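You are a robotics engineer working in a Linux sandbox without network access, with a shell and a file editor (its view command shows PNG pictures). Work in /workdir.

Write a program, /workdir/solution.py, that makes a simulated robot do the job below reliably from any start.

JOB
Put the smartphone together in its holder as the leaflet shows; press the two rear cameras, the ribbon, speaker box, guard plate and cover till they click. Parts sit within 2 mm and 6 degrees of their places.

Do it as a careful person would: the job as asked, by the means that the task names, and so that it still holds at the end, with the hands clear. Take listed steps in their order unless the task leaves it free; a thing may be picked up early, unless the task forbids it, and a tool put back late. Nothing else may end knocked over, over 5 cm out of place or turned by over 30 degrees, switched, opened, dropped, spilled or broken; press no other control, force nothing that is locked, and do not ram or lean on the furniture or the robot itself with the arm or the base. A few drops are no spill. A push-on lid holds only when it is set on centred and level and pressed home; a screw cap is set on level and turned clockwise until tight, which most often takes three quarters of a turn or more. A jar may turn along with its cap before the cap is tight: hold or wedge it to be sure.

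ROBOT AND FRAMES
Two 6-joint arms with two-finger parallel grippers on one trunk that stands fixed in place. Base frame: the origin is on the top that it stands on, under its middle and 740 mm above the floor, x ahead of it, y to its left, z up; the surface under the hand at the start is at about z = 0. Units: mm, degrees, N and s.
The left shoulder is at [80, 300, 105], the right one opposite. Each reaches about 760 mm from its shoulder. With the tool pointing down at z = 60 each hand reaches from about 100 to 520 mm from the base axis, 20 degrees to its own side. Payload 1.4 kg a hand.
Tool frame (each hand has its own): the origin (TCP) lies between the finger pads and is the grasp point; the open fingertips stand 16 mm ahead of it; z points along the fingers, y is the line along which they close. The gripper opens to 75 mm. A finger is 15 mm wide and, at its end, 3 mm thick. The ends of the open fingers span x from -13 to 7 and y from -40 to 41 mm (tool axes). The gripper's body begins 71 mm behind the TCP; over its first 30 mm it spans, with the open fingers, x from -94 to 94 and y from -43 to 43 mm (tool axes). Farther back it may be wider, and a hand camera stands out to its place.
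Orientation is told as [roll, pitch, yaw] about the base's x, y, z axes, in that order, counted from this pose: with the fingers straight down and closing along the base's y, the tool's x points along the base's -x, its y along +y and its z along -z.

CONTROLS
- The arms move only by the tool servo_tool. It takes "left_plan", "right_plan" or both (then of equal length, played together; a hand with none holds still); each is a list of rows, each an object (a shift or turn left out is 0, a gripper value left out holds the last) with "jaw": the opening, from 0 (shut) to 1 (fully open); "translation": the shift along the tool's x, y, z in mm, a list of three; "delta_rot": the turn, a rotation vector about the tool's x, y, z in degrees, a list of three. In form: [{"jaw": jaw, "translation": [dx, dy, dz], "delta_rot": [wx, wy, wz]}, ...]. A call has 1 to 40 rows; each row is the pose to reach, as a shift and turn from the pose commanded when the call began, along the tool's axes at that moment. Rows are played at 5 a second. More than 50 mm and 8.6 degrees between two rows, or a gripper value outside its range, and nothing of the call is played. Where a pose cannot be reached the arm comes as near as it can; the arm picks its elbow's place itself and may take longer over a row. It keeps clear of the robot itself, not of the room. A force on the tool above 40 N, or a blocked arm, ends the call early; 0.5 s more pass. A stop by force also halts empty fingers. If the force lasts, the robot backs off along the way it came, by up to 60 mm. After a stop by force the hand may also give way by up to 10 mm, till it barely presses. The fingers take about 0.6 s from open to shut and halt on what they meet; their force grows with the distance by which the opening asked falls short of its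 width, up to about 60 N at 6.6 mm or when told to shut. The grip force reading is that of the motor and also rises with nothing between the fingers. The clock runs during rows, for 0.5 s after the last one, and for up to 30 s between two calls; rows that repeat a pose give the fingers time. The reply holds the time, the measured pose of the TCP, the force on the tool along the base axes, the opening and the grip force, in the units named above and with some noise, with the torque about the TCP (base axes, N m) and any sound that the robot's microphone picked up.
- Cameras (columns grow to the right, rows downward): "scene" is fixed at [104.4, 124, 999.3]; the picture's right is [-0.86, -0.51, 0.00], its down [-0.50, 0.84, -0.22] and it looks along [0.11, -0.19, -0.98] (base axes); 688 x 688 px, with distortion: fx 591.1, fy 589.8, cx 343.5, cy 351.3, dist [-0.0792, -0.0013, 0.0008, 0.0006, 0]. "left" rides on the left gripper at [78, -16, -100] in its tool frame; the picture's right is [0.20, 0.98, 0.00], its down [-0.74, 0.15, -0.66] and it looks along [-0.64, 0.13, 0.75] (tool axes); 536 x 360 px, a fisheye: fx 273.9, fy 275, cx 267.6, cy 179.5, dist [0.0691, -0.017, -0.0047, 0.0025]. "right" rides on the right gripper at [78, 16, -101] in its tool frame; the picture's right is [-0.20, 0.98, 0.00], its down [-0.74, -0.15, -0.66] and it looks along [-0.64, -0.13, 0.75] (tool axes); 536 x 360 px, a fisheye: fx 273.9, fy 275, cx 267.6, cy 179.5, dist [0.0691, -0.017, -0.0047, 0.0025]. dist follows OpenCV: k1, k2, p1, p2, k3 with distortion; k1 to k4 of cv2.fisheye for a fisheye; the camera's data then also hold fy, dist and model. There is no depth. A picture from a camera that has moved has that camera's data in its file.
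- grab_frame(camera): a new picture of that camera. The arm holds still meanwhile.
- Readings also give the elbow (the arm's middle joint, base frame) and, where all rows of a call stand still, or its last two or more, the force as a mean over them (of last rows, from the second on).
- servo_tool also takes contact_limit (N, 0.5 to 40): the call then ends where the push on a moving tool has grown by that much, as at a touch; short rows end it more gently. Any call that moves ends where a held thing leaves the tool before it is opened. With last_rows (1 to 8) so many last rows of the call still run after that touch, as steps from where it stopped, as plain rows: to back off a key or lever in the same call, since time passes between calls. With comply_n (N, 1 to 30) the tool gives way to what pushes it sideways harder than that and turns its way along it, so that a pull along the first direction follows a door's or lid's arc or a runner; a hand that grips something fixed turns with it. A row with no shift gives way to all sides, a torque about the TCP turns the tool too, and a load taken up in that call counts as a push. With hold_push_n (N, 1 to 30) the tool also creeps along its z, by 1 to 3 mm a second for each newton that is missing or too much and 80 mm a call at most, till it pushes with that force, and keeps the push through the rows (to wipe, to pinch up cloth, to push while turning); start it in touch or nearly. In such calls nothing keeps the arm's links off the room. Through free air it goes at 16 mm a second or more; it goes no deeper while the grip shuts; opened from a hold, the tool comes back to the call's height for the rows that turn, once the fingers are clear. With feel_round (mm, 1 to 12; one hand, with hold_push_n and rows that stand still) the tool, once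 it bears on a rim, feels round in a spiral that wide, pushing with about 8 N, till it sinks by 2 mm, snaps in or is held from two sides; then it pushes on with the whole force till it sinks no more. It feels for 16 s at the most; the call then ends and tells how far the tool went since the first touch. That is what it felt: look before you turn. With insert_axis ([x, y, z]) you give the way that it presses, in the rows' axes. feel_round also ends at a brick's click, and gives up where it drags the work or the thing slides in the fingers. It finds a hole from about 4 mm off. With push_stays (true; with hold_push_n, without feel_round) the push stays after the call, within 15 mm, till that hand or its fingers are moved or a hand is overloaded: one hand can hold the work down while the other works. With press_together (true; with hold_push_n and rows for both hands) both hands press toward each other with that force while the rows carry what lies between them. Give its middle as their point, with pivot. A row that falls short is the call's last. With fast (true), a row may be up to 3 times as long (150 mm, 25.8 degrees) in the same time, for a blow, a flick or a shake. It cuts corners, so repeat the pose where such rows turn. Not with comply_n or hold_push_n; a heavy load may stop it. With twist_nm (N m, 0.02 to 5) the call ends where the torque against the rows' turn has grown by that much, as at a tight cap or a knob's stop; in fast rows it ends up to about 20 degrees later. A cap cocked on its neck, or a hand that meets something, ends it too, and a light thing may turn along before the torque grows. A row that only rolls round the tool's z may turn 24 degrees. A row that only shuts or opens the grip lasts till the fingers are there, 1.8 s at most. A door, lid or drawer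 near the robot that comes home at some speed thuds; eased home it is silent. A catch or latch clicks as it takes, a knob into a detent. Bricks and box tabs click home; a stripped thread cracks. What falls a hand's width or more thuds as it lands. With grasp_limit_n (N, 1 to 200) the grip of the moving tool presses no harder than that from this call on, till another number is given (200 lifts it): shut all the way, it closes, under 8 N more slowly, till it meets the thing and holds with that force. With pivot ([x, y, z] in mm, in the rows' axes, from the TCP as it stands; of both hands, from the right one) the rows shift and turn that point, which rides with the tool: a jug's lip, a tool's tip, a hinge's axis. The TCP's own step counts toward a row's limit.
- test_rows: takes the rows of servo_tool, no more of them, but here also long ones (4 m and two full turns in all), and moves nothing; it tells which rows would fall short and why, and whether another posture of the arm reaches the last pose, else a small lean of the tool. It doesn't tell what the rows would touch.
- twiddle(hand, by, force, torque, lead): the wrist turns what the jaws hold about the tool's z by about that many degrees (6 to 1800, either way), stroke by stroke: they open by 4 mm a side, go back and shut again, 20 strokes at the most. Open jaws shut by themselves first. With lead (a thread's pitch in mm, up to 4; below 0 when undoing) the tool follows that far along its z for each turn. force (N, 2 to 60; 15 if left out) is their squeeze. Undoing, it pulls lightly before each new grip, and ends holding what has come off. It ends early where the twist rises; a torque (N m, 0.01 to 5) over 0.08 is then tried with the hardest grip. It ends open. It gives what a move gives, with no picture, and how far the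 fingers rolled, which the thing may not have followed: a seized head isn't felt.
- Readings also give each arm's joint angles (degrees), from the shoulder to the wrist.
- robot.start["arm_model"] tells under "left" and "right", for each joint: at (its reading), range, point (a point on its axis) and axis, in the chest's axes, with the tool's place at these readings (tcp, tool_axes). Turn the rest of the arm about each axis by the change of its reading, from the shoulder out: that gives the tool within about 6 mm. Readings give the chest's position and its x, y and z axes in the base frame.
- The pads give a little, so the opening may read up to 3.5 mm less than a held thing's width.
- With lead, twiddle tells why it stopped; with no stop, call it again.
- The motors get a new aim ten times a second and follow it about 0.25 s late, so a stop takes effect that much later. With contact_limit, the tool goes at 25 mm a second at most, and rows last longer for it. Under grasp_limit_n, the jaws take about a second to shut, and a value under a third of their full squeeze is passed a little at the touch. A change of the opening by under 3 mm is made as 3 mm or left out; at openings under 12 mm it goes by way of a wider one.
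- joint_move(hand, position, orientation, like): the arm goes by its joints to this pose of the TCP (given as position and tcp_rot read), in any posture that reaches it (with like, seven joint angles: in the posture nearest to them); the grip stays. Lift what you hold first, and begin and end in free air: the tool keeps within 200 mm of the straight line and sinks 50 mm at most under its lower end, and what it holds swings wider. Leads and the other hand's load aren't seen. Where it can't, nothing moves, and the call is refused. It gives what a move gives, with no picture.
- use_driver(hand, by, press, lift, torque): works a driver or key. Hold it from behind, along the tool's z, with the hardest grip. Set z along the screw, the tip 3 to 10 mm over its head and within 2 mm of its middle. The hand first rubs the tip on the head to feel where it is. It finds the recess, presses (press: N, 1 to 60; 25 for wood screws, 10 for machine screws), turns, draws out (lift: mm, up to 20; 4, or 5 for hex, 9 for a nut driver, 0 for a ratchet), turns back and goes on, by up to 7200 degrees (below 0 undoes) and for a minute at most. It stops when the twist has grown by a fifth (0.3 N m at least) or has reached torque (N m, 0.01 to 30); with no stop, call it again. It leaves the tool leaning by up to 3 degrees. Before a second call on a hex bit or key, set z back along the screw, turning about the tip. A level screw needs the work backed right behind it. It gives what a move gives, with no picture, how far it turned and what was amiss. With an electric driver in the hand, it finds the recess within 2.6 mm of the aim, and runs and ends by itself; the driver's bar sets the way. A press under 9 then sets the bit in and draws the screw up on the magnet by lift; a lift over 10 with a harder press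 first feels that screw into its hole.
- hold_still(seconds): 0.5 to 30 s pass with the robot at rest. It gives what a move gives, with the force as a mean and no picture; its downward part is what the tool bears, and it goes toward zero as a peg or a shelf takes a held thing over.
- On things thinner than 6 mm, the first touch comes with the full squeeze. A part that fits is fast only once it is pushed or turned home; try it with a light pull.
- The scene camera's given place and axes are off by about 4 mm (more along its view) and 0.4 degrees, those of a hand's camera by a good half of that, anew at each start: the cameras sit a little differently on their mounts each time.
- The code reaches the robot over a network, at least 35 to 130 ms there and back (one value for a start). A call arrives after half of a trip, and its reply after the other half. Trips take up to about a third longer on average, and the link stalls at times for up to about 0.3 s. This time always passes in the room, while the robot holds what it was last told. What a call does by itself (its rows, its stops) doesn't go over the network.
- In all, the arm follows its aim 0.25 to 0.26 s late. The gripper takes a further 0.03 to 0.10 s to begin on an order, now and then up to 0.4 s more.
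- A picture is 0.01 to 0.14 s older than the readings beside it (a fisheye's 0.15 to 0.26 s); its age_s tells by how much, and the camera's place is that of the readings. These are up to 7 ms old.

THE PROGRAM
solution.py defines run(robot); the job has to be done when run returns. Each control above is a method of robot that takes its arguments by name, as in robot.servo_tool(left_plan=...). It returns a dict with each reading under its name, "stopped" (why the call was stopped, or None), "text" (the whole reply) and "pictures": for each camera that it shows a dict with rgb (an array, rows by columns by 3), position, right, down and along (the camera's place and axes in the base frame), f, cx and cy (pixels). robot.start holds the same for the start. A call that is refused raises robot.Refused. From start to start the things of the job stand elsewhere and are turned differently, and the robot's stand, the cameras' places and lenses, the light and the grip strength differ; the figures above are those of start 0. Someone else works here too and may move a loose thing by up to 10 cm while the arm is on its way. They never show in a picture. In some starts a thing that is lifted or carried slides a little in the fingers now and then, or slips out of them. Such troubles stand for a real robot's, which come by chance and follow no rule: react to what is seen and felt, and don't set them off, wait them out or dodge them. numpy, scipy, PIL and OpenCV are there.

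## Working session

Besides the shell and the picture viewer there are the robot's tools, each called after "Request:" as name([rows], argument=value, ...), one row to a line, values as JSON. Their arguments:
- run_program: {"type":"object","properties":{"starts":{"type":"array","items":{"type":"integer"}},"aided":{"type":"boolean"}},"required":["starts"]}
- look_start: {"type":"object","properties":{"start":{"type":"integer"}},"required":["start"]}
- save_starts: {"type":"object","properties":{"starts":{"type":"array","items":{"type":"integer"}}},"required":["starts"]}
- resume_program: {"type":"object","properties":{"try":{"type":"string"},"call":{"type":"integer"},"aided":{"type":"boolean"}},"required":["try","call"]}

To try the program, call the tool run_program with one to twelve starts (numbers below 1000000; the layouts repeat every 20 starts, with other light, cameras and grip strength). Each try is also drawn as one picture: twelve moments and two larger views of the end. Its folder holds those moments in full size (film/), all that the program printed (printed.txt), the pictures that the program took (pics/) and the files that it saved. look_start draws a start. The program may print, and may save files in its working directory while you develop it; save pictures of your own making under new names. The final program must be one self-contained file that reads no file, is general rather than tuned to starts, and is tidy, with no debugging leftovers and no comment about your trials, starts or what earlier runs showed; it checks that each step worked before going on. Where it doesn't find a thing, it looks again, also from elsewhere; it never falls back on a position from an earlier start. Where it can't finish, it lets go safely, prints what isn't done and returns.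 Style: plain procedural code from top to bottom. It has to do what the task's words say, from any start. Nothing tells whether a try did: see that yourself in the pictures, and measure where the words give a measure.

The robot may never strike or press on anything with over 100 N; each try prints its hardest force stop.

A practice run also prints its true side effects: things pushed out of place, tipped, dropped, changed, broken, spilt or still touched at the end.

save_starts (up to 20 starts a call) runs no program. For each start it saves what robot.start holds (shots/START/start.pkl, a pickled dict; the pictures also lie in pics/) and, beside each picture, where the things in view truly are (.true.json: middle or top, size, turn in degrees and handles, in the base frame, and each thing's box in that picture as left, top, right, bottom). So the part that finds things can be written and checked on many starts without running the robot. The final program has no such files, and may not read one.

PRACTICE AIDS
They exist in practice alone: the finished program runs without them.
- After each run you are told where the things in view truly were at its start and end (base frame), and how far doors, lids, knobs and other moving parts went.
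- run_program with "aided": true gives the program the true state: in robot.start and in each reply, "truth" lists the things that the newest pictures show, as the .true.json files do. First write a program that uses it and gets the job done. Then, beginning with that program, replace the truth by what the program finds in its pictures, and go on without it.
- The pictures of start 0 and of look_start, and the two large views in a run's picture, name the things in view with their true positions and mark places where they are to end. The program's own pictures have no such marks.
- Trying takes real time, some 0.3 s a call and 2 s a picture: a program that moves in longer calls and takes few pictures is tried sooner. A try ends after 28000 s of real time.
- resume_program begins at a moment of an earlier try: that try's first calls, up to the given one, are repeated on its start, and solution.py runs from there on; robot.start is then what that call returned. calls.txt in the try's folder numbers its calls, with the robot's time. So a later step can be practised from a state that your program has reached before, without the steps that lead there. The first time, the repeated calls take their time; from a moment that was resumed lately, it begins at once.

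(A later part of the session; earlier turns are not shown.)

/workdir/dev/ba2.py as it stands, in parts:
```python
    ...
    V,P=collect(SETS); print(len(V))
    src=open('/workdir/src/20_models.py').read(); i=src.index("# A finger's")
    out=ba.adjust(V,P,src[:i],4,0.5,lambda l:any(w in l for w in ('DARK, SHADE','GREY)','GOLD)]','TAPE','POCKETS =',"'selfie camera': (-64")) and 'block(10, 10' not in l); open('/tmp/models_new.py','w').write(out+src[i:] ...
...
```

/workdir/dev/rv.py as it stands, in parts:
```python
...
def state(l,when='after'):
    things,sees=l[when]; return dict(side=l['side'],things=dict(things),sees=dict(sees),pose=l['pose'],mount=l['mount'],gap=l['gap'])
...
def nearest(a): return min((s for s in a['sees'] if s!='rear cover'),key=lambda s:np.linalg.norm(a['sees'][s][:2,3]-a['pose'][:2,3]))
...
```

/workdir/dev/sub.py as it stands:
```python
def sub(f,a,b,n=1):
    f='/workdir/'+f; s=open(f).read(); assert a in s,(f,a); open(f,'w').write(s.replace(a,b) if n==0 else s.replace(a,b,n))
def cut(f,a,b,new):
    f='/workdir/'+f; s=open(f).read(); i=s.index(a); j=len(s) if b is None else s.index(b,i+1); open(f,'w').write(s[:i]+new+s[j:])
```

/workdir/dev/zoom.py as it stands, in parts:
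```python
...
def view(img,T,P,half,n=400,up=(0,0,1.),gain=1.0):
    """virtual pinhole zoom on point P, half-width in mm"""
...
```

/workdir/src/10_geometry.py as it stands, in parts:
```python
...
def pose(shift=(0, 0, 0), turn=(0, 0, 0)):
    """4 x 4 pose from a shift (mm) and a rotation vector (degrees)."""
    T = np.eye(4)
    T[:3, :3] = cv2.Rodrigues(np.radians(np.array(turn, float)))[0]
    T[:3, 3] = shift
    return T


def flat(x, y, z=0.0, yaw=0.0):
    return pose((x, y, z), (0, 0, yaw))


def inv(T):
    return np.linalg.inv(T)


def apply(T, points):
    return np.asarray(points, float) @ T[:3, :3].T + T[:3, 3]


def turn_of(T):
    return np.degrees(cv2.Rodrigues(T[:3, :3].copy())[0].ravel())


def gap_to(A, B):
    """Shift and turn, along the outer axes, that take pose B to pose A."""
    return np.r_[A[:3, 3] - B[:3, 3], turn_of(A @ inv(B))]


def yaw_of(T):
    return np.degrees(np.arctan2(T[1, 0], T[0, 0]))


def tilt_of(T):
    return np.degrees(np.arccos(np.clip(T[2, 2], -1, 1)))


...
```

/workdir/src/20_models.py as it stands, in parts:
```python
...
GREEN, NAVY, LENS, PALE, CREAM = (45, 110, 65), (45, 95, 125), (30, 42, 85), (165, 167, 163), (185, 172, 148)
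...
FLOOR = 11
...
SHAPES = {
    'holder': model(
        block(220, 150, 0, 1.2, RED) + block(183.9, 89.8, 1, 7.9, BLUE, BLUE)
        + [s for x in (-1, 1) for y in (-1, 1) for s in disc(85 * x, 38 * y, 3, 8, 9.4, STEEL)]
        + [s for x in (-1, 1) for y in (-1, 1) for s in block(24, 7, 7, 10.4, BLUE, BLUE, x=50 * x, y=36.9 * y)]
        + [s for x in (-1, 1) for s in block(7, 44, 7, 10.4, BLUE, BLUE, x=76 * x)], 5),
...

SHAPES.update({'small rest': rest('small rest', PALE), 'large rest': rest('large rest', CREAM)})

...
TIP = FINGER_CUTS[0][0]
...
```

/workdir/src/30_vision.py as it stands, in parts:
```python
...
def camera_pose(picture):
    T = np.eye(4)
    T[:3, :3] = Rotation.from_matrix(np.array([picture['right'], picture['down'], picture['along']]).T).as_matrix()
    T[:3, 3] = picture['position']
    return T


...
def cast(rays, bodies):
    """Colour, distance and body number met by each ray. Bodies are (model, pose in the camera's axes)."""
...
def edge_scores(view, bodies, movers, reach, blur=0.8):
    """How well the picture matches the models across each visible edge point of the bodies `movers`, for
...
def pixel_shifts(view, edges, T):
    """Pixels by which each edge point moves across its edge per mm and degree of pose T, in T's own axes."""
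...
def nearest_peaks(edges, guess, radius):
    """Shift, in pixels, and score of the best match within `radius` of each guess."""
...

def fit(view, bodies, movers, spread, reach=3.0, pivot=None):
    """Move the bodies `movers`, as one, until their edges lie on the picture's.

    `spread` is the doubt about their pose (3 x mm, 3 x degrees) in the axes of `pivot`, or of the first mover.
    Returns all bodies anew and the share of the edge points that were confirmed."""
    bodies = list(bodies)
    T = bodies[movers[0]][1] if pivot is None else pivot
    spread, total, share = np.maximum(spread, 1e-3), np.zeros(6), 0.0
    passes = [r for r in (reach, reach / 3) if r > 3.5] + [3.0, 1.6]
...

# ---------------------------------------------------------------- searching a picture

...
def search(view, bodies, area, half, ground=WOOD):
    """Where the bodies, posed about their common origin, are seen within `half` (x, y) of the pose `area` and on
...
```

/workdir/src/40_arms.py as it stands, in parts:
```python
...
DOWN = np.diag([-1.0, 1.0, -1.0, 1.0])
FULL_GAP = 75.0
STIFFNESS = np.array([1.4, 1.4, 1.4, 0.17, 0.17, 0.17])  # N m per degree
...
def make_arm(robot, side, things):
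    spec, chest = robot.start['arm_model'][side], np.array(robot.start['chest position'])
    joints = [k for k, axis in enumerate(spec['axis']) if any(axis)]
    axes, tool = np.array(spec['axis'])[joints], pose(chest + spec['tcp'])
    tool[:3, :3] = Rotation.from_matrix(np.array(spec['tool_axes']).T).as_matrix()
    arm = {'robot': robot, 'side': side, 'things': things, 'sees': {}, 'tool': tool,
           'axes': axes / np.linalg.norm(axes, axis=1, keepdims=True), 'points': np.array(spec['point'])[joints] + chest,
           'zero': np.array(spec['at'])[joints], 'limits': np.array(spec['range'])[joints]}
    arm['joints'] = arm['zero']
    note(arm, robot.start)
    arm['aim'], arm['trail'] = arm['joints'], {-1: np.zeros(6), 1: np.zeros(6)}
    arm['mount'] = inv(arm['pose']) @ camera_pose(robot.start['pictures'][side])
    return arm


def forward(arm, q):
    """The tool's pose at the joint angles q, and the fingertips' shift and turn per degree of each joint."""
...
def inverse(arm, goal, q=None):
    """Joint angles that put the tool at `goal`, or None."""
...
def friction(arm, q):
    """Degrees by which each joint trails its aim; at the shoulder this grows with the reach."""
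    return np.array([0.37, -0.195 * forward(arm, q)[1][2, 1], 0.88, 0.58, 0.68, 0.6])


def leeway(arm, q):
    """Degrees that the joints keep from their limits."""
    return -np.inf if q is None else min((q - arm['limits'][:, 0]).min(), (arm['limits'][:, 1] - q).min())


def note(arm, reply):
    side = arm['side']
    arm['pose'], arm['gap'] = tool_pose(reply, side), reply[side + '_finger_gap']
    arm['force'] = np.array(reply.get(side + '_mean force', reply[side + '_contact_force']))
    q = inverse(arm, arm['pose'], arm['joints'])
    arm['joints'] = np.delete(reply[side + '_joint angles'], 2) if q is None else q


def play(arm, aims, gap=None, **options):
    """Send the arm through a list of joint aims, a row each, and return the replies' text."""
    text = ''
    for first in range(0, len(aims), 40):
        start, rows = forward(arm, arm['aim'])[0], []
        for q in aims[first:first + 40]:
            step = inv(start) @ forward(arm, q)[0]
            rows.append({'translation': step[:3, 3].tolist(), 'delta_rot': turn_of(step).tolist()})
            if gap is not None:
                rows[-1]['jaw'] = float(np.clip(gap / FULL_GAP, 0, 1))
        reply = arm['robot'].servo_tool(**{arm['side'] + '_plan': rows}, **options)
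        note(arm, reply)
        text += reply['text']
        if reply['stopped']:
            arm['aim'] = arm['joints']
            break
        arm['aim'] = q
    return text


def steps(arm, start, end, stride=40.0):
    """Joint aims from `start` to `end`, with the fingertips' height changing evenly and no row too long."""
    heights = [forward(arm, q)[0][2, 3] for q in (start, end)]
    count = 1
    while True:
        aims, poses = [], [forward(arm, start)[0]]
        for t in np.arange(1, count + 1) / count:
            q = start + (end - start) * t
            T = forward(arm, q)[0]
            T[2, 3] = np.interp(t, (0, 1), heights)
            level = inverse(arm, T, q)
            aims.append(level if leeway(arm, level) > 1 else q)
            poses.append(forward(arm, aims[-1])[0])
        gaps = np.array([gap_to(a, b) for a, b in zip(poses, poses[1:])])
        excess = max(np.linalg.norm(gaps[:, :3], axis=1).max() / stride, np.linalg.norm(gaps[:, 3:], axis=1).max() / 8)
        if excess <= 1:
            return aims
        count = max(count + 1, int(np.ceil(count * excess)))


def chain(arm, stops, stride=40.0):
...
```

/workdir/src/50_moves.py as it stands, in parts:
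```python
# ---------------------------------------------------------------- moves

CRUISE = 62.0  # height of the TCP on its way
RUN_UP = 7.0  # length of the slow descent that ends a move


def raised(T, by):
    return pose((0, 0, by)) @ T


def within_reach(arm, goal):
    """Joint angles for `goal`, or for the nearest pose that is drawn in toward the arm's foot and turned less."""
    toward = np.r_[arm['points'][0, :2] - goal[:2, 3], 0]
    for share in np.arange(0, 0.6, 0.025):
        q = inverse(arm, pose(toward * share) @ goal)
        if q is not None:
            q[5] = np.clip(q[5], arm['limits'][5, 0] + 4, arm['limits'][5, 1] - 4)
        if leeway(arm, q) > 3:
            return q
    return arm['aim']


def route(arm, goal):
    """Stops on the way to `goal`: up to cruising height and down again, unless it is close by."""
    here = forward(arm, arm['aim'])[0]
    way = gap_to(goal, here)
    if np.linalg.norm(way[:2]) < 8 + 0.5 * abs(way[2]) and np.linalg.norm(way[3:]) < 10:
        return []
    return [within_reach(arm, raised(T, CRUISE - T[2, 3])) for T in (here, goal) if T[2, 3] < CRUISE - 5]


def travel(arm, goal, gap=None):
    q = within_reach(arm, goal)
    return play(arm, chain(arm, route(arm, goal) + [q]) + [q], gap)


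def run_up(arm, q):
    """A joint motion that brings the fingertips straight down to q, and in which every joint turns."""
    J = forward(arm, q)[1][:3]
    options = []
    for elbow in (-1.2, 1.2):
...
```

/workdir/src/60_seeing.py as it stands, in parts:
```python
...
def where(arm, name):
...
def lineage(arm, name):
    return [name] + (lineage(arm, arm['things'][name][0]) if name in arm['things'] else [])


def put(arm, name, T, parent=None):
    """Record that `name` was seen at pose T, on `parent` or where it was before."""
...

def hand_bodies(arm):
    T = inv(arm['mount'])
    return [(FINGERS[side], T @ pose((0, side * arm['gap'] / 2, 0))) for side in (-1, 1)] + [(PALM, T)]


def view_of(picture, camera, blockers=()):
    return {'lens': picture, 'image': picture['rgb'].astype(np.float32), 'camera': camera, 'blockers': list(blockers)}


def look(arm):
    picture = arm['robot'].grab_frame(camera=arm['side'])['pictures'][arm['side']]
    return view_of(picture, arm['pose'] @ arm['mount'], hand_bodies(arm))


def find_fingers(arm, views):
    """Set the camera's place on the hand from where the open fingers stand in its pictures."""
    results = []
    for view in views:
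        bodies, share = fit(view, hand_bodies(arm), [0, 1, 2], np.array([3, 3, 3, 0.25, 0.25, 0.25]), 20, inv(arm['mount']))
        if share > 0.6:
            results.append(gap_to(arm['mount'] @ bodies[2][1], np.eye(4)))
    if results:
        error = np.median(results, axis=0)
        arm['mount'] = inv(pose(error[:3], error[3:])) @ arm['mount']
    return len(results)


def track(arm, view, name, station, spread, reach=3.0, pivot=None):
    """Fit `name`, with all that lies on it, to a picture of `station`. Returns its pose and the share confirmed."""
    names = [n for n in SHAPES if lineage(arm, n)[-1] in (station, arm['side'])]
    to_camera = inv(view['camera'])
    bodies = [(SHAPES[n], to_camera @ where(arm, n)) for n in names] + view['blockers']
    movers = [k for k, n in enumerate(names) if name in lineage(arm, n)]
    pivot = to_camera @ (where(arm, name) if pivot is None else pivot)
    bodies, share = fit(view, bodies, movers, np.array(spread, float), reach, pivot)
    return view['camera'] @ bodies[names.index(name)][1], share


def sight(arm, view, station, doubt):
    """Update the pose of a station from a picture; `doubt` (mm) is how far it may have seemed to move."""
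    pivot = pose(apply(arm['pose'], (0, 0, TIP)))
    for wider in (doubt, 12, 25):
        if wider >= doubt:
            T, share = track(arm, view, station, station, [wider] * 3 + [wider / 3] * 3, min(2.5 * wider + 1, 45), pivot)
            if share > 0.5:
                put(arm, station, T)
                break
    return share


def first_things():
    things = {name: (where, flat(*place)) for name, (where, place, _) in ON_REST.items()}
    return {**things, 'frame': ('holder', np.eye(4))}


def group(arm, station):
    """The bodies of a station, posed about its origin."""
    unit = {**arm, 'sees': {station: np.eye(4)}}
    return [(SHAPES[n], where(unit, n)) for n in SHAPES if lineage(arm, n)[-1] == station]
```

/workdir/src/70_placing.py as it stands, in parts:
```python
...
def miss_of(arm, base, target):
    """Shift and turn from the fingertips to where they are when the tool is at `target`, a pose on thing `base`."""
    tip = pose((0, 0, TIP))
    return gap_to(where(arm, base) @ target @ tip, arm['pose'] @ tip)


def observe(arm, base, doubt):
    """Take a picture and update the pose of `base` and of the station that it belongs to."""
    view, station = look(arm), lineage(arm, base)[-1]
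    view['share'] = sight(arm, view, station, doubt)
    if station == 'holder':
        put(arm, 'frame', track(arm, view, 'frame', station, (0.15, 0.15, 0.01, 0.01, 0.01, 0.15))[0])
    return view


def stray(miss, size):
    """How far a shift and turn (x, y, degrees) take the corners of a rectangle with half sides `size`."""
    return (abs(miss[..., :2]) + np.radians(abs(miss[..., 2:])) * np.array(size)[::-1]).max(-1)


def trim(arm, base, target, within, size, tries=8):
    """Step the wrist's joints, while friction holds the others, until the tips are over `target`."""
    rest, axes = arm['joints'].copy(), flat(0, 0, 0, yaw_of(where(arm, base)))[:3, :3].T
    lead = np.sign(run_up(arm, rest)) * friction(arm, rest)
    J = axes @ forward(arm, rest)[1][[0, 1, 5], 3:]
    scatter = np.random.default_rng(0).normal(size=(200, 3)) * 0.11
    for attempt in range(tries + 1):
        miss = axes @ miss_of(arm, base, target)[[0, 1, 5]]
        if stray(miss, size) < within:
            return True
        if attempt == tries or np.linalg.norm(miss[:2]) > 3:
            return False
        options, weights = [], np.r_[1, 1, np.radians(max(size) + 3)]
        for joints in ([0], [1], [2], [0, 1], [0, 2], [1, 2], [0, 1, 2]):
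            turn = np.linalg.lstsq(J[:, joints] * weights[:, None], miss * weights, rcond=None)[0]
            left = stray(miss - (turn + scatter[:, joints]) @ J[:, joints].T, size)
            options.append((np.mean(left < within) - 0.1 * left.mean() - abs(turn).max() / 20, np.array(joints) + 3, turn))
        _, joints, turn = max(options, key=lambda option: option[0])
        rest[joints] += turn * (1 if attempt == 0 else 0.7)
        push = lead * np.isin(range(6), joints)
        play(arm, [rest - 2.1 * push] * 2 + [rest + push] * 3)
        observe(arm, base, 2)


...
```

```bash
cd /workdir && cat > /tmp/a.py <<'E'
import sys; sys.path.insert(0,'/workdir/dev')
from rv import *
for f in sorted(glob.glob('runs/01[2-9]*/state_*.pkl')):
    A=pickle.load(open(f,'rb'))
    print(f,[a['trail'] for a in A])
# how much does the station estimate move between successive trim pictures?
for run in ('012','018'):
    L=pickle.load(open(glob.glob(f'/workdir/runs/{run}*/log.pkl')[0],'rb'))
    prev=None; out=[]
    for i,l in enumerate(L):
        if l['kind']=='view' and 'after' in l:
            c=L[i-1]
            if c['kind']=='call' and c['name']=='servo_tool':
                rows=c['kw'][l['side']+'_plan']
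                if len(rows)==5 and 'jaw' not in rows[0]:
                    a=state(l); b=state(l,'before'); st=nearest(a)
                    tip=apply(a['pose'],(0,0,TIP)); D=a['sees'][st]@inv(b['sees'][st])
                    out.append(np.r_[apply(D,tip)-tip,turn_of(D)[2]])
    out=np.array(out); print(run,len(out),np.sqrt((out**2).mean(0)),np.median(abs(out),0)); print(out[:20])
E
python /tmp/a.py
```

```text
runs/012_start0/state_181.pkl [array([0., 0., 0., 0., 0., 0.]), array([0., 0., 0., 0., 0., 0.])]
runs/013_start0/state_448.pkl [array([ 0.03, -0.38,  0.54, -0.1 ,  0.09,  0.02]), array([0., 0., 0., 0., 0., 0.])]
runs/013_start0/state_583.pkl [array([ 0.03, -0.38,  0.54, -0.1 ,  0.09,  0.02]), array([ 0.01, -0.41,  0.14,  0.01,  0.19,  0.02])]
runs/015_start0/state_302.pkl [array([ 0.19, -0.34,  0.46, -0.11,  0.21,  0.26]), array([0., 0., 0., 0., 0., 0.])]
runs/015_start0/state_399.pkl [array([ 0.19, -0.34,  0.46, -0.11,  0.21,  0.26]), array([ 0.05, -0.31,  0.23, -0.03,  0.32,  0.09])]
runs/015_start0/state_448.pkl [array([ 0.19, -0.34,  0.46, -0.11,  0.21,  0.26]), array([-0.04, -0.3 ,  0.22, -0.01,  0.12,  0.13])]
runs/016_start0/state_481.pkl [{-1: array([0., 0., 0., 0., 0., 0.]), 1: array([0., 0., 0., 0., 0., 0.])}, {-1: array([ 0.01, -0.12,  0.21, -0.34, -0.  , -0.  ]), 1: array([0., 0., 0., 0., 0., 0.])}]
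runs/016_start0/state_516.pkl [{-1: array([ 0.04, -0.15, -0.05,  0.09, -0.11,  0.04]), 1: array([0., 0., 0., 0., 0., 0.])}, {-1: array([ 0.01, -0.12,  0.21, -0.34, -0.  , -0.  ]), 1: array([0., 0., 0., 0., 0., 0.])}]
runs/016_start0/state_556.pkl [{-1: array([ 0.06, -0.4 ,  0.25,  0.02, -0.16, -0.03]), 1: array([0., 0., 0., 0., 0., 0.])}, {-1: array([ 0.03,  0.13, -0.19, -0.04, -0.01,  0.1 ]), 1: array([0., 0., 0., 0., 0., 0.])}]
runs/016_start0/state_603.pkl [{-1: array([ 0.07, -0.12, -0.05,  0.08, -0.05,  0.1 ]), 1: array([0., 0., 0., 0., 0., 0.])}, {-1: array([ 0.03, -0.1 ,  0.1 , -0.17, -0.09,  0.07]), 1: array([0., 0., 0., 0., 0., 0.])}]
runs/017_start0/state_461.pkl [{-1: array([0., 0., 0., 0., 0., 0.]), 1: array([0., 0., 0., 0., 0., 0.])}, {-1: array([-0.08, -0.02,  0.04, -0.17, -0.05, -0.11]), 1: array([0., 0., 0., 0., 0., 0.])}]
runs/018_start0/state_587.pkl [{-1: array([ 0.09, -0.17,  0.03, -0.14,  0.01,  0.11]), 1: array([0., 0., 0., 0., 0., 0.])}, {-1: array([ 0.02, -0.16,  0.18, -0.1 , -0.11,  0.08]), 1: array([0., 0., 0., 0., 0., 0.])}]
runs/018_start0/state_635.pkl [{-1: array([ 0.09, -0.17,  0.03, -0.14,  0.01,  0.11]), 1: array([0., 0., 0., 0., 0., 0.])}, {-1: array([-0.01,  0.13, -0.26,  0.08,  0.13,  0.07]), 1: array([0., 0., 0., 0., 0., 0.])}]
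runs/019_start0/state_654.pkl [{-1: array([ 0.09, -0.17,  0.03, -0.14,  0.01,  0.11]), 1: array([0., 0., 0., 0., 0., 0.])}, {-1: array([-0.05,  0.14, -0.16, -0.09,  0.09,  0.08]), 1: array([0., 0., 0., 0., 0., 0.])}]
012 28 [0.29 0.3  0.3  0.1 ] [0.13 0.18 0.09 0.06]
[[-0.37 -0.25  0.84 -0.24]
 [-0.06 -0.06  0.61 -0.03]
 [ 0.89 -0.32 -0.46 -0.17]
 [-0.12  0.1   0.09 -0.  ]
 [-0.23  0.17 -0.02  0.08]
 [ 0.08  0.14  0.03 -0.02]
 [-0.29  0.05  0.01  0.11]
 [ 0.19 -0.1  -0.03 -0.13]
 [ 0.12  0.04  0.05  0.02]
 [ 0.56 -0.56  0.07  0.  ]
 [ 0.03 -0.07  0.21 -0.01]
 [ 0.36 -0.21  0.67  0.03]
 [ 0.04 -0.43  0.03  0.03]
 [ 0.07  0.05  0.04 -0.03]
 [-0.   -0.22  0.19  0.15]
 [-0.25  0.1   0.25 -0.11]
 [ 0.4   0.39 -0.3   0.08]
 [ 0.52 -0.38  0.55  0.06]
 [-0.13  0.19  0.08 -0.05]
 [ 0.11  0.04  0.02  0.11]]
018 30 [0.4  0.46 0.22 0.1 ] [0.18 0.25 0.08 0.05]
[[ 0.63  0.65  0.89 -0.02]
 [-0.31 -0.19 -0.02 -0.01]
 [-0.21 -0.37  0.13 -0.08]
 [ 0.06 -0.12 -0.12 -0.03]
 [ 0.65  0.04  0.41 -0.11]
 [-0.75  0.14 -0.03  0.15]
 [-0.13  0.2   0.14  0.07]
 [-0.12 -0.27 -0.14 -0.04]
 [ 0.17  0.06  0.05 -0.05]
 [ 0.21 -0.32 -0.03  0.01]
 [-0.21  0.56 -0.01 -0.  ]
 [ 0.32  1.28  0.04  0.33]
 [ 0.11 -0.08  0.18  0.17]
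 [-0.69 -0.77  0.09 -0.2 ]
 [ 1.4   0.52  0.06  0.12]
 [-0.    0.    0.    0.  ]
 [ 0.25  0.05  0.35 -0.1 ]
 [ 0.13 -0.16 -0.04  0.03]
 [-0.63 -0.44  0.19  0.03]
 [ 0.13 -0.55  0.04 -0.04]]
```

```bash
cd /workdir && cp -r src dev/src_old && cat > /tmp/e.py <<'E'
import sys; sys.path.insert(0,'/workdir/dev')
from sub import *
cut('src/40_arms.py','def play(',None,'''def play(arm, aims, gap=None, **options):
    """Send the arm through a list of joint aims, a row each. Raises RuntimeError if the robot stops it."""
    path = [arm['aim']]
    for q in aims:
        way = gap_to(forward(arm, q)[0], forward(arm, path[-1])[0])
        count = 1 + int(max(np.linalg.norm(way[:3]) / 46, np.linalg.norm(way[3:]) / 8.2))
        path += list(np.linspace(path[-1], q, count + 1)[1:])
    for first in range(1, len(path), 40):
        start, rows = forward(arm, arm['aim'])[0], []
        for q in path[first:first + 40]:
            step = inv(start) @ forward(arm, q)[0]
            rows.append({'translation': step[:3, 3].tolist(), 'delta_rot': turn_of(step).tolist()})
            if gap is not None:
                rows[-1]['jaw'] = float(np.clip(gap / FULL_GAP, 0, 1))
        reply = arm['robot'].servo_tool(**{arm['side'] + '_plan': rows}, **options)
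        note(arm, reply)
        arm['clicks'] += 'snap' in reply['text'] or 'click' in reply['text']
        arm['aim'], arm['parked'] = arm['joints'] if reply['stopped'] else q, False
        if reply['stopped']:
            raise RuntimeError(reply['stopped'])


def reset_aim(arm, q):
    """Tell the arm its pose outright, so that the rows that follow start from a known aim."""
    T = forward(arm, q)[0]
    angles = Rotation.from_matrix((T @ DOWN)[:3, :3]).as_euler('xyz', degrees=True)
    note(arm, arm['robot'].joint_move(hand=arm['side'], position=T[:3, 3].tolist(), orientation=angles.tolist(),
                                      like=np.insert(q, 2, 0).tolist()))
    arm['aim'] = q


def steps(arm, start, end, stride):
    """Joint angles from `start` to `end`, with the tool's height changing evenly and no step too long."""
    heights = [forward(arm, q)[0][2, 3] for q in (start, end)]
    count = 1
    while True:
        path, poses = [], [forward(arm, start)[0]]
        for t in np.arange(1, count + 1) / count:
            q = start + (end - start) * t
            T = forward(arm, q)[0]
            T[2, 3] = np.interp(t, (0, 1), heights)
            level = inverse(arm, T, q)
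            path.append(level if leeway(arm, level) > 1 else q)
            poses.append(forward(arm, path[-1])[0])
        gaps = np.array([gap_to(a, b) for a, b in zip(poses, poses[1:])])
        excess = max(np.linalg.norm(gaps[:, :3], axis=1).max() / stride, np.linalg.norm(gaps[:, 3:], axis=1).max() / 7.5)
        if excess <= 1:
            return path
        count = max(count + 1, int(np.ceil(count * excess)))


def glide(arm, stops, stride=36.0):
    """Aims that take the arm from where it stands through the stops, each joint led by what it trails."""
    aims, here = [], arm['joints']
    for stop in stops:
        for k, q in enumerate(steps(arm, here, stop, stride)):
            lead = friction(arm, q) * np.clip((q - here) / np.linalg.norm(q - here + 1e-6) * 12, -1, 1)
            aims += [here + lead, q + lead] if k == 0 else [q + lead]
            here = q
    return [np.clip(q, *(arm['limits'] + (0.5, -0.5)).T) for q in aims]
''')
sub('src/40_arms.py',"'sees': {}, 'tool': tool,","'sees': {}, 'clicks': 0, 'parked': False, 'tool': tool,")
open('/workdir/src/50_moves.py','w').write('''# ---------------------------------------------------------------- moves

CRUISE = 66.0  # height of the TCP on its way
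RUN_UP = 7.0  # length of the slow descent that ends a move


def raised(T, by):
    return pose((0, 0, by)) @ T


def from_foot(arm, T):
    """Level distance of a pose from the axis on which the arm stands."""
    return np.linalg.norm(T[:2, 3] - arm['points'][0, :2])


def drawn_to(arm, T, distance):
    way = T[:2, 3] - arm['points'][0, :2]
    return flat(*way * (distance / np.linalg.norm(way) - 1)) @ T


def within_reach(arm, goal):
    """Joint angles for `goal`, or for the nearest pose that is drawn in toward the arm's foot and turned less."""
    for share in np.arange(1, 0.4, -0.025):
        q = inverse(arm, drawn_to(arm, goal, share * from_foot(arm, goal)))
        if q is not None:
            q[5] = np.clip(q[5], arm['limits'][5, 0] + 3, arm['limits'][5, 1] - 3)
        if leeway(arm, q) > 2:
            return q
    return arm['joints']


def route(arm, goal):
    """Stops on the way to `goal`: up to cruising height, round the arm's own foot and down, unless it is close by."""
    way = gap_to(goal, arm['pose'])
    if np.linalg.norm(way[:2]) < 8 + 0.5 * abs(way[2]) and np.linalg.norm(way[3:]) < 10:
        return []
    ends = []
    for T in (arm['pose'], goal):
        above = raised(T, max(0, CRUISE - T[2, 3]))
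        ends.append([above] * int(T[2, 3] < CRUISE - 8) + [drawn_to(arm, above, 215)] * int(from_foot(arm, T) < 195))
    return [within_reach(arm, T) for T in ends[0] + ends[1][::-1]]


def travel(arm, goal, gap=None):
    aims = glide(arm, route(arm, goal) + [within_reach(arm, goal)])
    play(arm, aims + aims[-1:] * 2, gap)


def rise(arm, height, gap=None):
    """Lift the tool straight up."""
    aims = glide(arm, [within_reach(arm, raised(arm['pose'], height))], max(2.0, height / 5))
    play(arm, aims + aims[-1:], gap)


def jaws(arm, gap, rows=3, **options):
    play(arm, [arm['joints']] * rows, gap, **options)


def run_up(arm, q):
    """A joint motion that brings the fingertips straight down to q, and in which every joint turns."""
    J = forward(arm, q)[1][:3]
    options = []
    for elbow in (-1.2, 1.2):
        turn = np.array([1.0, 0, elbow, 0, 0, 1.0])
        turn[[1, 3, 4]] = np.linalg.solve(J[:, [1, 3, 4]], (0, 0, -RUN_UP) - J @ turn)
        options.append(turn)
    return max(options, key=lambda turn: min(abs(turn[[1, 3]])))


def settle(arm, goal, gap=None, learn=0.7):
    """Come down on `goal` slowly and with all joints turning the same way each time, so friction and play repeat."""
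    q = inverse(arm, goal)
    if leeway(arm, q) < 1.5:
        raise RuntimeError('out of reach')
    turn = run_up(arm, q)
    lead, trail = np.sign(turn) * friction(arm, q), arm['trail'][np.sign(turn[2])]
    ramp = [q - turn - lead + trail] * 2 + [q - turn * t + lead + trail for t in (1.15, 0.92, 0.69, 0.46, 0.23, 0, 0)]
    stops = route(arm, raised(goal, RUN_UP)) + [q - turn] * int(np.linalg.norm(gap_to(goal, arm['pose'])[:3]) > 6)
    play(arm, glide(arm, stops) + [np.clip(aim, *(arm['limits'] + (0.3, -0.3)).T) for aim in ramp], gap)
    trail += learn * np.clip(q - arm['joints'], -1, 1)


def lean(arm, force):
    """Joint offsets with which the fingertips push straight down with `force`."""
    torque = -np.degrees(forward(arm, arm['joints'])[1][2]) / 1000 * force
    return torque / STIFFNESS + np.sign(torque) * friction(arm, arm['joints']) * (0, 1, 1, 0, 0, 0)


def park(arm):
    """Draw the hand in and swing it out to its own side, clear of the other arm and of the scene camera's view."""
    if not arm['parked']:
        x, y = arm['points'][0, :2]
        heading = np.degrees(np.arctan2(arm['pose'][1, 3] - y, arm['pose'][0, 3] - x))
        drawn_in, aside = (flat(x, y, 0, angle) @ flat(210, 0, 130) @ DOWN for angle in (heading, np.sign(y) * 55))
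        play(arm, glide(arm, route(arm, drawn_in) + [within_reach(arm, drawn_in), within_reach(arm, aside)]))
        reset_aim(arm, within_reach(arm, aside))
        arm['parked'] = True


def clear_way(arms, arm):
    for other in arms:
        if other is not arm:
            park(other)


''')
E
python /tmp/e.py; grep -n "joint_move" dev/*.py | head; grep -h "joint_move" runs/*/calls.txt | head
```

```text
dev/e7.py:31:        rep = robot.joint_move(hand=a['side'], position=T[:3, 3].tolist(), orientation=Rotation.from_matrix((T @ DOWN)[:3, :3]).as_euler('xyz', degrees=True).tolist(), like=np.insert(a['joints'], 2, 0).tolist()); note(a, rep)
60 67.6 s joint_move
121 136.8 s joint_move
```

```bash
cd /workdir && cat > /tmp/e.py <<'E'
import sys; sys.path.insert(0,'/workdir/dev')
from sub import *
cut('src/40_arms.py','def glide(',None,'''def glide(arm, stops, stride=36.0):
    """Aims that take the arm from where it stands through the stops, each joint led by as much as it trails."""
    aims, lead = [], np.zeros(6)
    here = stuck = arm['joints']
    for stop in stops:
        for q in steps(arm, here, stop, stride):
            moving = abs(q - stuck) > 0.1
            before, lead = lead, np.where(moving, np.sign(q - stuck) * friction(arm, q), lead)
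            aims += [here + lead] * int(abs(lead - before)[1:4].max() > 0.5) + [q + lead]
            here, stuck = q, np.where(moving, q, stuck)
    return aims


''')
sub('src/40_arms.py','''    for q in aims:
        way =''','''    for q in np.clip(aims, *(arm['limits'] + (0.3, -0.3)).T):
        way =''')
sub('src/50_moves.py',"glide(arm, stops) + [np.clip(aim, *(arm['limits'] + (0.3, -0.3)).T) for aim in ramp], gap)","glide(arm, stops) + ramp, gap)")
sub('src/40_arms.py',"        arm['clicks'] += 'snap' in reply['text'] or 'click' in reply['text']\n","")
sub('src/40_arms.py',"""    arm['force'] = np.array(reply.get(side + '_mean force', reply[side + '_contact_force']))
""","""    arm['force'] = np.array(reply.get(side + '_mean force', reply[side + '_contact_force']))
    arm['clicks'] += 'snap' in reply['text'] or 'click' in reply['text']
""")
cut('src/30_vision.py','def fit(','# ---------------------------------------------------------------- searching','''def fit(views, bodies, movers, pivot, spread, reach):
    """The motion of the bodies `movers`, as one, that lays their edges on those of the pictures.

    `spread` is the doubt about their pose (3 x mm, 3 x degrees) in the axes of `pivot`, and `reach` how many pixels
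    away edges are sought. Also returns the share of the edge points that were confirmed."""
    spread, total, motion = np.maximum(spread, 1e-3), np.zeros(6), np.eye(4)
    for r in [r for r in (reach, reach / 3) if r > 3.5] + [3.0, 1.6]:
        found = []
        for view in views:
            to_camera = inv(view['camera'])
            posed = [(body, to_camera @ motion @ T if k in movers else to_camera @ T) for k, (body, T) in enumerate(bodies)]
            edges = edge_scores(view, posed + view['blockers'], movers, r + 1, max(0.8, r / 10))
            if edges is not None:
                found.append({**edges, 'shifts': pixel_shifts(view, edges, to_camera @ motion @ pivot)})
        if not found:
            return motion, 0.0
        edges = {key: np.concatenate([e[key] for e in found]) for key in ('match', 'score', 'shifts')}
        J, edges['step'] = edges['shifts'], found[0]['step']
        change = best_guess(edges, spread, r) if r == reach and r > 3.5 else np.zeros(6)
        for radius in np.geomspace(min(r, 4.0), max(1.0, min(r, 4.0) / 2.5), 5):
            shift, score = nearest_peaks(edges, J @ change, radius * 1.3)
            miss = shift - J @ change
            weight = score ** 3 / (1 + (miss / (radius / 3)) ** 2) / 0.4 ** 2
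            normal = J.T @ (weight[:, None] * J) + np.diag(spread ** -2.0)
            change = np.linalg.solve(normal, J.T @ (weight * shift) - total / spread ** 2)
        motion, total = motion @ pivot @ pose(change[:3], change[3:]) @ inv(pivot), total + change
    return motion, np.mean((score > 0.6) & (abs(miss) < 0.7))


''')
sub('src/30_vision.py','def fit(','''def best_guess(edges, spread, reach):
    """The change of pose, of many tried, under which the most edge points find a match."""
    J, merits = edges['shifts'], np.maximum(edges['score'], 0) ** 2
    scale = np.minimum(spread, reach / 2 / (np.sqrt((J ** 2).mean(0)) + 1e-6))
    best, last, rng = np.zeros((1, 6)), merits.shape[1] - 1, np.random.default_rng(0)
    for shrink in (1, 0.5, 0.25, 0.12):
        tries = np.r_[best, best[rng.integers(len(best), size=1500)] + rng.normal(size=(1500, 6)) * scale * shrink]
        k = np.clip(np.rint(tries @ J.T / edges['step']).astype(int) + last // 2, 0, last)
        merit = merits[np.arange(len(J)), k].mean(1) - 0.004 * ((tries / spread) ** 2).sum(1)
        best = tries[np.argsort(-merit)[:12]]
    return best[0]


def fit(''')
cut('src/60_seeing.py','def look(','def first_things','''def look(arm):
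    reply = arm['robot'].grab_frame(camera=arm['side'])
    note(arm, reply)
    return view_of(reply['pictures'][arm['side']], arm['pose'] @ arm['mount'], hand_bodies(arm))


def find_fingers(arm, picture):
    """Set the camera's place on the hand from where the open fingers stand in its picture."""
    motion, share = fit([view_of(picture, np.eye(4))], hand_bodies(arm), [0, 1, 2], inv(arm['mount']),
                        np.array([3, 3, 3, 0.25, 0.25, 0.25]), 20)
    if share > 0.6:
        arm['mount'] = arm['mount'] @ inv(motion)
    return share


def track(arm, views, name, station, spread, reach=3.0, pivot=None):
    """Fit `name`, with all that lies on it, to pictures of `station`. Returns its pose and the share confirmed."""
    names = [n for n in SHAPES if lineage(arm, n)[-1] in (station, arm['side'])]
    movers = [k for k, n in enumerate(names) if name in lineage(arm, n)]
    motion, share = fit(views, [(SHAPES[n], where(arm, n)) for n in names], movers,
                        where(arm, name) if pivot is None else pivot, np.array(spread, float), reach)
    return motion @ where(arm, name), share


def sight(arm, view, station, doubt):
    """Update the pose of a station from a picture; `doubt` (mm) is how far it may have seemed to move."""
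    pivot = pose(apply(arm['pose'], (0, 0, TIP)))
    for wider in [doubt] + [more for more in (12, 25) if more > doubt]:
        T, share = track(arm, [view], station, station, [wider] * 3 + [wider / 3] * 3, min(2.5 * wider + 1, 45), pivot)
        if share > 0.5:
            put(arm, station, T)
            break
    return share


def observe(arm, base, doubt):
    """Take a picture and update the pose of the station that `base` belongs to. Raises LookupError if it is gone."""
    view, station = look(arm), lineage(arm, base)[-1]
    if sight(arm, view, station, doubt) <= 0.5:
        raise LookupError(station)
    if station == 'holder':
        put(arm, 'frame', track(arm, [view], 'frame', station, (0.15, 0.15, 0.01, 0.01, 0.01, 0.15))[0])
    return view


''')
open('/workdir/src/65_finding.py','w').write('''# ---------------------------------------------------------------- finding things

TABLE = flat(300, -100), (250, 550)  # middle and half sides of the part of the table that the arms can reach


def upright(T):
    return flat(T[0, 3], T[1, 3], 0, yaw_of(T))


def overlook(arm, spot, height=115):
    """Hold the open hand over a spot of the table, or as near to it as it gets, and take a picture."""
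    x, y = arm['points'][0, :2]
    above = flat(*spot[:2], height, np.degrees(np.arctan2(spot[1] - y, spot[0] - x))) @ DOWN
    travel(arm, drawn_to(arm, above, np.clip(from_foot(arm, above), 200, 400)), FULL_GAP)
    return look(arm)


def recognise(arm, view, station, spot, half):
    """The pose of a station within `half` mm of a spot in a hand camera's picture, or None."""
    best = 0.55, None
    for _, T in search(view, group(arm, station), flat(*spot[:2]), (half, half))[:2]:
        for turned in (T, T @ flat(0, 0, 0, 180)):
            trial = {**arm, 'sees': {station: turned}}
            share, seen = sight(trial, view, station, 12), trial['sees'][station]
            if share > best[0] and tilt_of(seen) < 15 and abs(seen[2, 3]) < 35:
                best = share, seen
    return best[1]


def scene_guesses(arms, station):
    """Spots at which the scene camera seems to show a station."""
    for arm in arms:
        park(arm)
    picture = arms[0]['robot'].grab_frame(camera='scene')['pictures']['scene']
    return [T[:3, 3] for _, T in search(view_of(picture, camera_pose(picture)), group(arms[0], station), *TABLE)]


def places_to_look(arms, station):
    """Where a station was last seen, then where the scene camera shows it, then all over the table."""
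    if station in arms[0]['sees']:
        yield arms[0]['sees'][station][:3, 3], 130
    for spot in scene_guesses(arms, station):
        yield spot, 60
    for y in (0, 200, -200, 400, -400, -600):
        for x in (200, 400):
            yield (x, y), 130


def find(arms, station):
    """Find a station and tell both arms its pose. Raises RuntimeError if it is nowhere to be seen."""
    for spot, half in places_to_look(arms, station):
        arm = min(arms, key=lambda arm: from_foot(arm, flat(*spot[:2])) - 1000 * bool(held_by(arm)))
        clear_way(arms, arm)
        seen = recognise(arm, overlook(arm, spot), station, spot, half)
        if seen is not None:
            for each in arms:
                each['sees'][station] = upright(seen)
            return
    raise RuntimeError('the %s was not found' % station)


''')
sub('src/60_seeing.py','def hand_bodies','''def held_by(arm):
    return next((name for name, (parent, _) in arm['things'].items() if parent == arm['side']), None)


def hand_bodies''')
sub('src/65_finding.py',"200, 400)), FULL_GAP)","200, 400)), None if held_by(arm) else FULL_GAP)")
cut('src/70_placing.py','def observe(','def stray','')
cut('src/70_placing.py','def trim(',None,'''def trim(arm, base, target, within, size, tries=7):
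    """Step the wrist's joints, while friction holds the others, until the tips are over `target`."""
    rest, axes = arm['joints'].copy(), flat(0, 0, 0, yaw_of(where(arm, base)))[:3, :3].T
    lead = np.sign(run_up(arm, rest)) * friction(arm, rest)
    J = axes @ forward(arm, rest)[1][[0, 1, 5], 3:]
    scatter, kicks = arm['chance'].normal(size=(200, 3)) * 0.11, np.zeros(6)
    for attempt in range(tries + 1):
        miss = axes @ miss_of(arm, base, target)[[0, 1, 5]]
        if stray(miss, size) < within:
            return True
        if attempt == tries or np.linalg.norm(miss[:2]) > 3:
            return False
        options, weights = [], np.r_[1, 1, np.radians(max(size) + 3)]
        for joints in ([0], [1], [2], [0, 1], [0, 2], [1, 2], [0, 1, 2]):
            turn = np.linalg.lstsq(J[:, joints] * weights[:, None], miss * weights, rcond=None)[0]
            left = stray(miss - (turn + scatter[:, joints]) @ J[:, joints].T, size)
            options.append((np.mean(left < within) - 0.1 * left.mean() - abs(turn).max() / 20, np.array(joints) + 3, turn))
        _, joints, turn = max(options, key=lambda option: option[0])
        rest[joints] += turn / np.clip(kicks[joints], 1, 3)
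        kicks[joints] += 1
        push = lead * np.isin(range(6), joints)
        play(arm, [rest - arm['chance'].uniform(1.8, 2.8, 6) * push] * 2 + [rest + push] * 3)
        observe(arm, base, 2)


def approach(arm, base, target, gap=None):
    """Come to 12 mm over `target`, a pose on `base`, looking on the way, and return the picture from there."""
    goal = where(arm, base) @ target
    if np.linalg.norm(gap_to(goal, arm['pose'])[:2]) > 15 or np.linalg.norm(gap_to(goal, arm['pose'])[3:]) > 10:
        travel(arm, raised(goal, max(38, CRUISE - goal[2, 3])), gap)
        observe(arm, base, 12)
    settle(arm, where(arm, base) @ raised(target, 12), gap)
    return observe(arm, base, 5)


def bring(arm, base, target, within, size, band):
    """Bring the tool to `target`, a pose on `base`, to `within` mm sideways and `band` mm in height."""
    for attempt in range(10):
        settle(arm, where(arm, base) @ target, None, 0.35)
        observe(arm, base, 3)
        miss, slack = miss_of(arm, base, target), 1 + attempt / 10
        if abs(miss[2]) < band * slack and np.linalg.norm(miss[:2]) < 2 and trim(arm, base, target, within * slack, size):
            return
    raise RuntimeError('the hand did not come to its place')


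def headroom(arm, station, tool, gaps, margin=0.5):
    """Height of the fingers over the things of a station, with the tool at a pose there and any of these openings."""
    points = [(x, side * (gap / 2 + y), TIP - up)
              for up in (0, 1, 2, 4, 7) for gap in gaps for side in (-1, 1)
              for x in np.linspace(-3.8 - 1.16 * up - margin, 6.5 + margin, 14 + 2 * up)
              for y in np.linspace(-margin, 2.7 + 0.2 * up + margin, 6)]
    eye = pose((0, 0, -1e5))
    X = apply(eye @ tool, points)
    distance = np.linalg.norm(X, axis=1)
    depth = cast(X / distance[:, None], [(body, eye @ T) for body, T in group(arm, station)])[1]
    return (np.minimum(depth, 1e5) - distance).min()


''')
open('/workdir/src/80_planning.py','w').write('''# ---------------------------------------------------------------- choosing arm and grip

# The parts in the leaflet's order: what each sits on and where, its width between jaws that close along its x and
# along its y, how high over its underside the fingertips end, and the spot at which it is pressed if it must click.
PARTS = {
    'coin motor': ('frame', (58, 24.2, FLOOR), (10, 10), 1.0, None),
    'selfie camera': ('frame', (-64.8, 8.6, FLOOR), (8, 8), 1.0, None),
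    'ear speaker': ('frame', (-64.8, -6.7, FLOOR), (8, 14), 1.0, None),
    'socket board': ('frame', (57.9, -7.4, FLOOR), (23.7, 47), -0.7, None),
    'motherboard': ('frame', (-43.4, -0.2, FLOOR), (31.7, None), -0.7, None),
    'small camera': ('frame', (-47.5, 23.2, FLOOR), (10, 10), 2.5, (0, 0, 6.6)),
    'large camera': ('frame', (-62.3, 23.2, FLOOR), (12.6, 12.6), 3.5, (0, 0, 7.2)),
    'pouch battery': ('frame', (9.5, 0, FLOOR), (68.6, 55.6), 1.0, None),
    'link ribbon': ('frame', (8.5, -19.9, 14.5), (None, 10.1), 0.0, (0, 0, 1.4)),
    'guard plate': ('frame', (-54, -7.8, 14.05), (31.7, 45.4), -0.8, (0, 0.5, 2.3)),
    'speaker box': ('frame', (58, 9.5, 14.15), (23.7, 42.9), -0.3, (0, 0, 1.75)),
    'finger reader': ('guard plate', (4, 8, 1.5), (12.4, 12.4), 1.0, None),
    'rear cover': ('frame', (0, 0, 11.5), (None, 68.9), 2.0, (0, 0, 6.8)),
}
PARTS = {name: {'base': base, 'seat': flat(*seat), 'widths': widths, 'tips': tips, 'spot': spot}
         for name, (base, seat, widths, tips, spot) in PARTS.items()}


def grips_of(name):
    """The ways to hold a part: the tool's pose on it, the width between the jaws and how far off its middle that is."""
    part = PARTS[name]
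    offsets = (0, -20, 20, -35, 35, -50, 50) if name == 'rear cover' else (0,)
    return [{'tool': flat(x, 0, part['tips'] + TIP, yaw) @ DOWN @ pose((-2, 0, 0)), 'width': part['widths'][yaw % 180 == 0],
             'offset': abs(x), 'key': (name, yaw, x)}
            for yaw in (0, 90, 180, 270) if part['widths'][yaw % 180 == 0] for x in offsets]


def on_station(arm, name):
    """The pose of a thing in the axes of its station."""
    return inv(where(arm, lineage(arm, name)[-1])) @ where(arm, name)


def strain(arm, base, target):
    """How hard it is for the arm to work at `target`, a pose on `base`; infinite where it can't."""
    T = upright(where(arm, lineage(arm, base)[-1])) @ on_station(arm, base) @ target
    distance = from_foot(arm, T)
    if distance < 135 or from_foot(arm, T @ arm['mount']) < 100:
        return np.inf
    spare = min(leeway(arm, inverse(arm, P)) for P in (T, drawn_to(arm, raised(T, 20), distance + 8)))
    return np.inf if spare < 4 else 12 / spare + (distance / 400) ** 2


def drop_height(arm, name, base, tool, width):
    """How high over its seat a part is let go: clear of the catches, and with the fingers clear of all around."""
    if name == 'rear cover':
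        return 6.0
    return max(4.0, 1.4 - headroom(arm, 'holder', on_station(arm, base) @ tool, (width, min(width + 4, FULL_GAP))))


def best_way(arms, name, base, seat, failed):
    """The arm and grip that best take a part from where it lies to the pose `seat` on `base`, with their cost."""
    best = np.inf, None, None
    for grip in grips_of(name):
        for arm in arms:
            cost = strain(arm, name, grip['tool']) + strain(arm, base, seat @ grip['tool'])
            cost += grip['offset'] / 15 + 0.3 * arm['parked'] + 5 * failed.count((arm['side'], grip['key']))
            if cost < best[0]:
                cost += drop_height(arm, name, base, seat @ grip['tool'], grip['width']) / 2
            if cost < best[0]:
                best = cost, arm, grip
    return best


def best_stopover(arms, name, failed):
    """For a cover that neither arm can turn far enough in one go: arm, grip and a pose beside the holder from
    which it can be taken anew."""
    best, part = (np.inf, None, None, None), PARTS[name]
    for spot in (flat(0, y, 0, yaw + tilt) for y in (118, -118) for yaw in (0, 180) for tilt in (0, -12, 12)):
        outline = apply(where(arms[0], 'holder') @ spot, SHAPES[name]['points'])
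        if any((abs(apply(inv(where(arms[0], rest)), outline)[:, :2]) < (92, 122)).all(1).any() for rest in RESTS):
            continue
        first, arm, grip = best_way(arms, name, 'holder', spot, failed)
        later = [{**each, 'things': {**each['things'], name: ('holder', spot)}} for each in arms]
        cost = first + best_way(later, name, part['base'], part['seat'], [])[0]
        if cost < best[0]:
            best = cost, arm, grip, spot
    return best


def best_press(arms, name):
    """The arm and the tool's pose on a part with which it is best pressed."""
    options = []
    for arm in arms:
        for yaw in (0, 90, 180, 270):
            tool = flat(*PARTS[name]['spot'], yaw) @ DOWN @ pose((-1.35, 0, -TIP))
            turn = np.linalg.norm(gap_to(where(arm, name) @ tool, arm['pose'])[3:])
            options.append((strain(arm, name, tool) + 2 * arm['parked'] + turn / 90, arm, tool))
    return min(options, key=lambda option: option[0])[1:]


''')
sub('src/20_models.py',"SHAPES.update({'small rest': rest('small rest', PALE), 'large rest': rest('large rest', CREAM)})","RESTS = {'small rest': rest('small rest', PALE), 'large rest': rest('large rest', CREAM)}\nSHAPES.update(RESTS)")
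sub('src/40_arms.py',"'parked': False, 'tool': tool,","'parked': False, 'tool': tool,\n           'chance': np.random.default_rng(0),")
E
python /tmp/e.py; cat > /tmp/a.py <<'E'
import sys; sys.path.insert(0,'/workdir/dev')
from lib import *
Ls=pickle.load(open('dev/layouts.pkl','rb'))
class R: pass
for n in range(20):
    r=R(); r.start=pickle.load(open(f'shots/{n}/start.pkl','rb')); things=first_things()
    arms=[make_arm(r,s,things) for s in ('left','right')]
    t=time.time(); sh=[find_fingers(a,r.start['pictures'][a['side']]) for a in arms]
    for a in arms: a['sees']={s:Ls[n,s] for s in ('holder','small rest','large rest','rear cover')}; a['parked']=True
    out=[]
    for name,p in PARTS.items():
        c,a,g=best_way(arms,name,p['base'],p['seat'],[])
        if a is None:
            out.append(name[:4]+':NONE')
            if name=='rear cover':
                c,a,g,spot=best_stopover(arms,name,[]); out.append(str((c,a and a['side'],g and g['key'],spot is not None and (spot[:2,3],yaw_of(spot)))))
        else:
            out.append('%s%d%s/%.0f'%(a['side'][0].upper(),g['key'][1],'%+d'%g['key'][2] if g['key'][2] else '',drop_height(a,name,p['base'],p['seat']@g['tool'],g['width']))+('(%.0f)'%c if c>7 else ''))
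            for b in arms: b['parked']=b is not a
        things[name]=(p['base'],p['seat'])
    print(n,np.round(sh,2),' '.join(out),'%.0fs'%(time.time()-t))
E
python /tmp/a.py
```

```text
0 [0.88 0.89] R180/4 L0/4 L0/4 R180/6 L90/5 L90/4 L0/4 R180/4 R180/4 L90/4 R90/4 L90/4 R180/6 1s
1 [0.92 0.93] R180/4 L0/4 L0/4 R180/6 L90/5 L90/4 L0/4 R180/4 R180/4 L90/4 R180/4 L90/4 R180/6 1s
2 [0.96 0.98] R90/4 L90/4 L90/4 R90/6 L90/5 smal:NONE L90/4 R90/4 R180/4 L90/4 R90/4 L90/4 L0/6 1s
3 [0.84 0.88] R90/4 R180/4 L90/4 R180/6 L90/5(7) R180/4 R180/4 R180/4 R180/4 L90/4 R90/4 R180/4 R180/6 1s
4 [0.93 0.97] R180/4 L0/4 L0/4 R90/6 L90/5 L0/4 L0/4 R90/4 R180/4 L90/4 R90/4 L0/4 rear:NONE (inf, None, None, False) 5s
5 [0.49 0.77] R0/4 R90/4 R90/4 R90/6 R90/5 R90/4 R180/4 R90/4 R0/4 R90/4 R90/4 R90/4 R0/6 1s
6 [0.85 0.89] R90/4 R90/4 L90/4 R180/6 moth:NONE R90/4 R90/4 R90/4 link:NONE L90/4 R90/4 R180/4 R180-20/6 1s
7 [0.85 0.95] R90/4 L90/4(7) L90/4 R180/6 moth:NONE R90/4 larg:NONE R180/4 R180/4 guar:NONE R90/4 R90/4 R0+20/6(9) 1s
8 [0.53 0.99] R0/4 R90/4 R90/4 R0/6 R90/5 R90/4 R180/4 R90/4 R0/4 R90/4 R0/4 R90/4 R180/6 1s
9 [0.9  0.85] R180/4 L0/4 L0/4 R180/6 L90/5 L90/4 L0/4 R180/4 R180/4 L90/4 R180/4 L90/4 R180/6 1s
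10 [0.55 0.88] R0/4 R180/4 R180/4 R180/6 R90/5 R180/4 R180/4 R180/4 R0/4 R90/4 R0/4 R180/4 R180/6 1s
11 [0.88 0.93] R180/4 L0/4 L0/4 R180/6 L90/5 L90/4 L0/4 R180/4 R180/4 L90/4 R180/4 L90/4 R180+35/6(10) 1s
12 [0.78 0.87] R90/4 L90/4 L90/4 R90/6 L90/5 L90/4 L90/4 R90/4 link:NONE L90/4 R90/4 L90/4 rear:NONE (np.float64(14.122247274725304), 'right', ('rear cover', 0, 0), (array([  0., 118.]), np.float64(-167.99999999999997))) 5s
13 [0.54 0.75] R0/4 R180/4 R180/4 R0/6 R90/5 R180/4 R180/4 R90/4 R0/4 R90/4 R90/4 R180/4 R180/6 1s
14 [0.71 0.92] R180/4 L90/4 L90/4 R180/6 L90/5 L90/4 L90/4 R180/4 R180/4 L90/4 R180/4 L90/4 R180+50/6(12) 1s
15 [0.91 0.93] R180/4 L0/4 L0/4 R180/6 L90/5 L90/4 L0/4 R180/4 R180/4 L90/4 R180/4 L0/4 rear:NONE (np.float64(18.41728555848564), 'left', ('rear cover', 180, 50), (array([  0., 118.]), np.float64(-167.99999999999997))) 4s
16 [0.86 0.94] R180/4 L0/4 L0/4 R180/6 L90/5 L90/4 L0/4 R180/4 R180/4 L90/4 R180/4 L90/4 R180/6(7) 1s
17 [0.88 0.95] R90/4 L0/4 L90/4 R90/6 L90/5 L90/4 L0/4 R90/4 R180/4 L90/4 R90/4 L90/4 R180+50/6(10) 1s
18 [0.97 0.89] R180/4 L0/4 L0/4 R90/6 L90/5 L90/4 larg:NONE R90/4 link:NONE L90/4 R90/4 L0/4 rear:NONE (np.float64(12.313724346387035), 'left', ('rear cover', 180, 0), (array([  0., 118.]), np.float64(-12.0))) 3s
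19 [0.53 0.93] R0/4 R180/4 R180/4 R0/6 R90/5 R180/4 R180/4 R90/4 R0/4 R90/4 R0/4 R180/4 R180/6 1s
```

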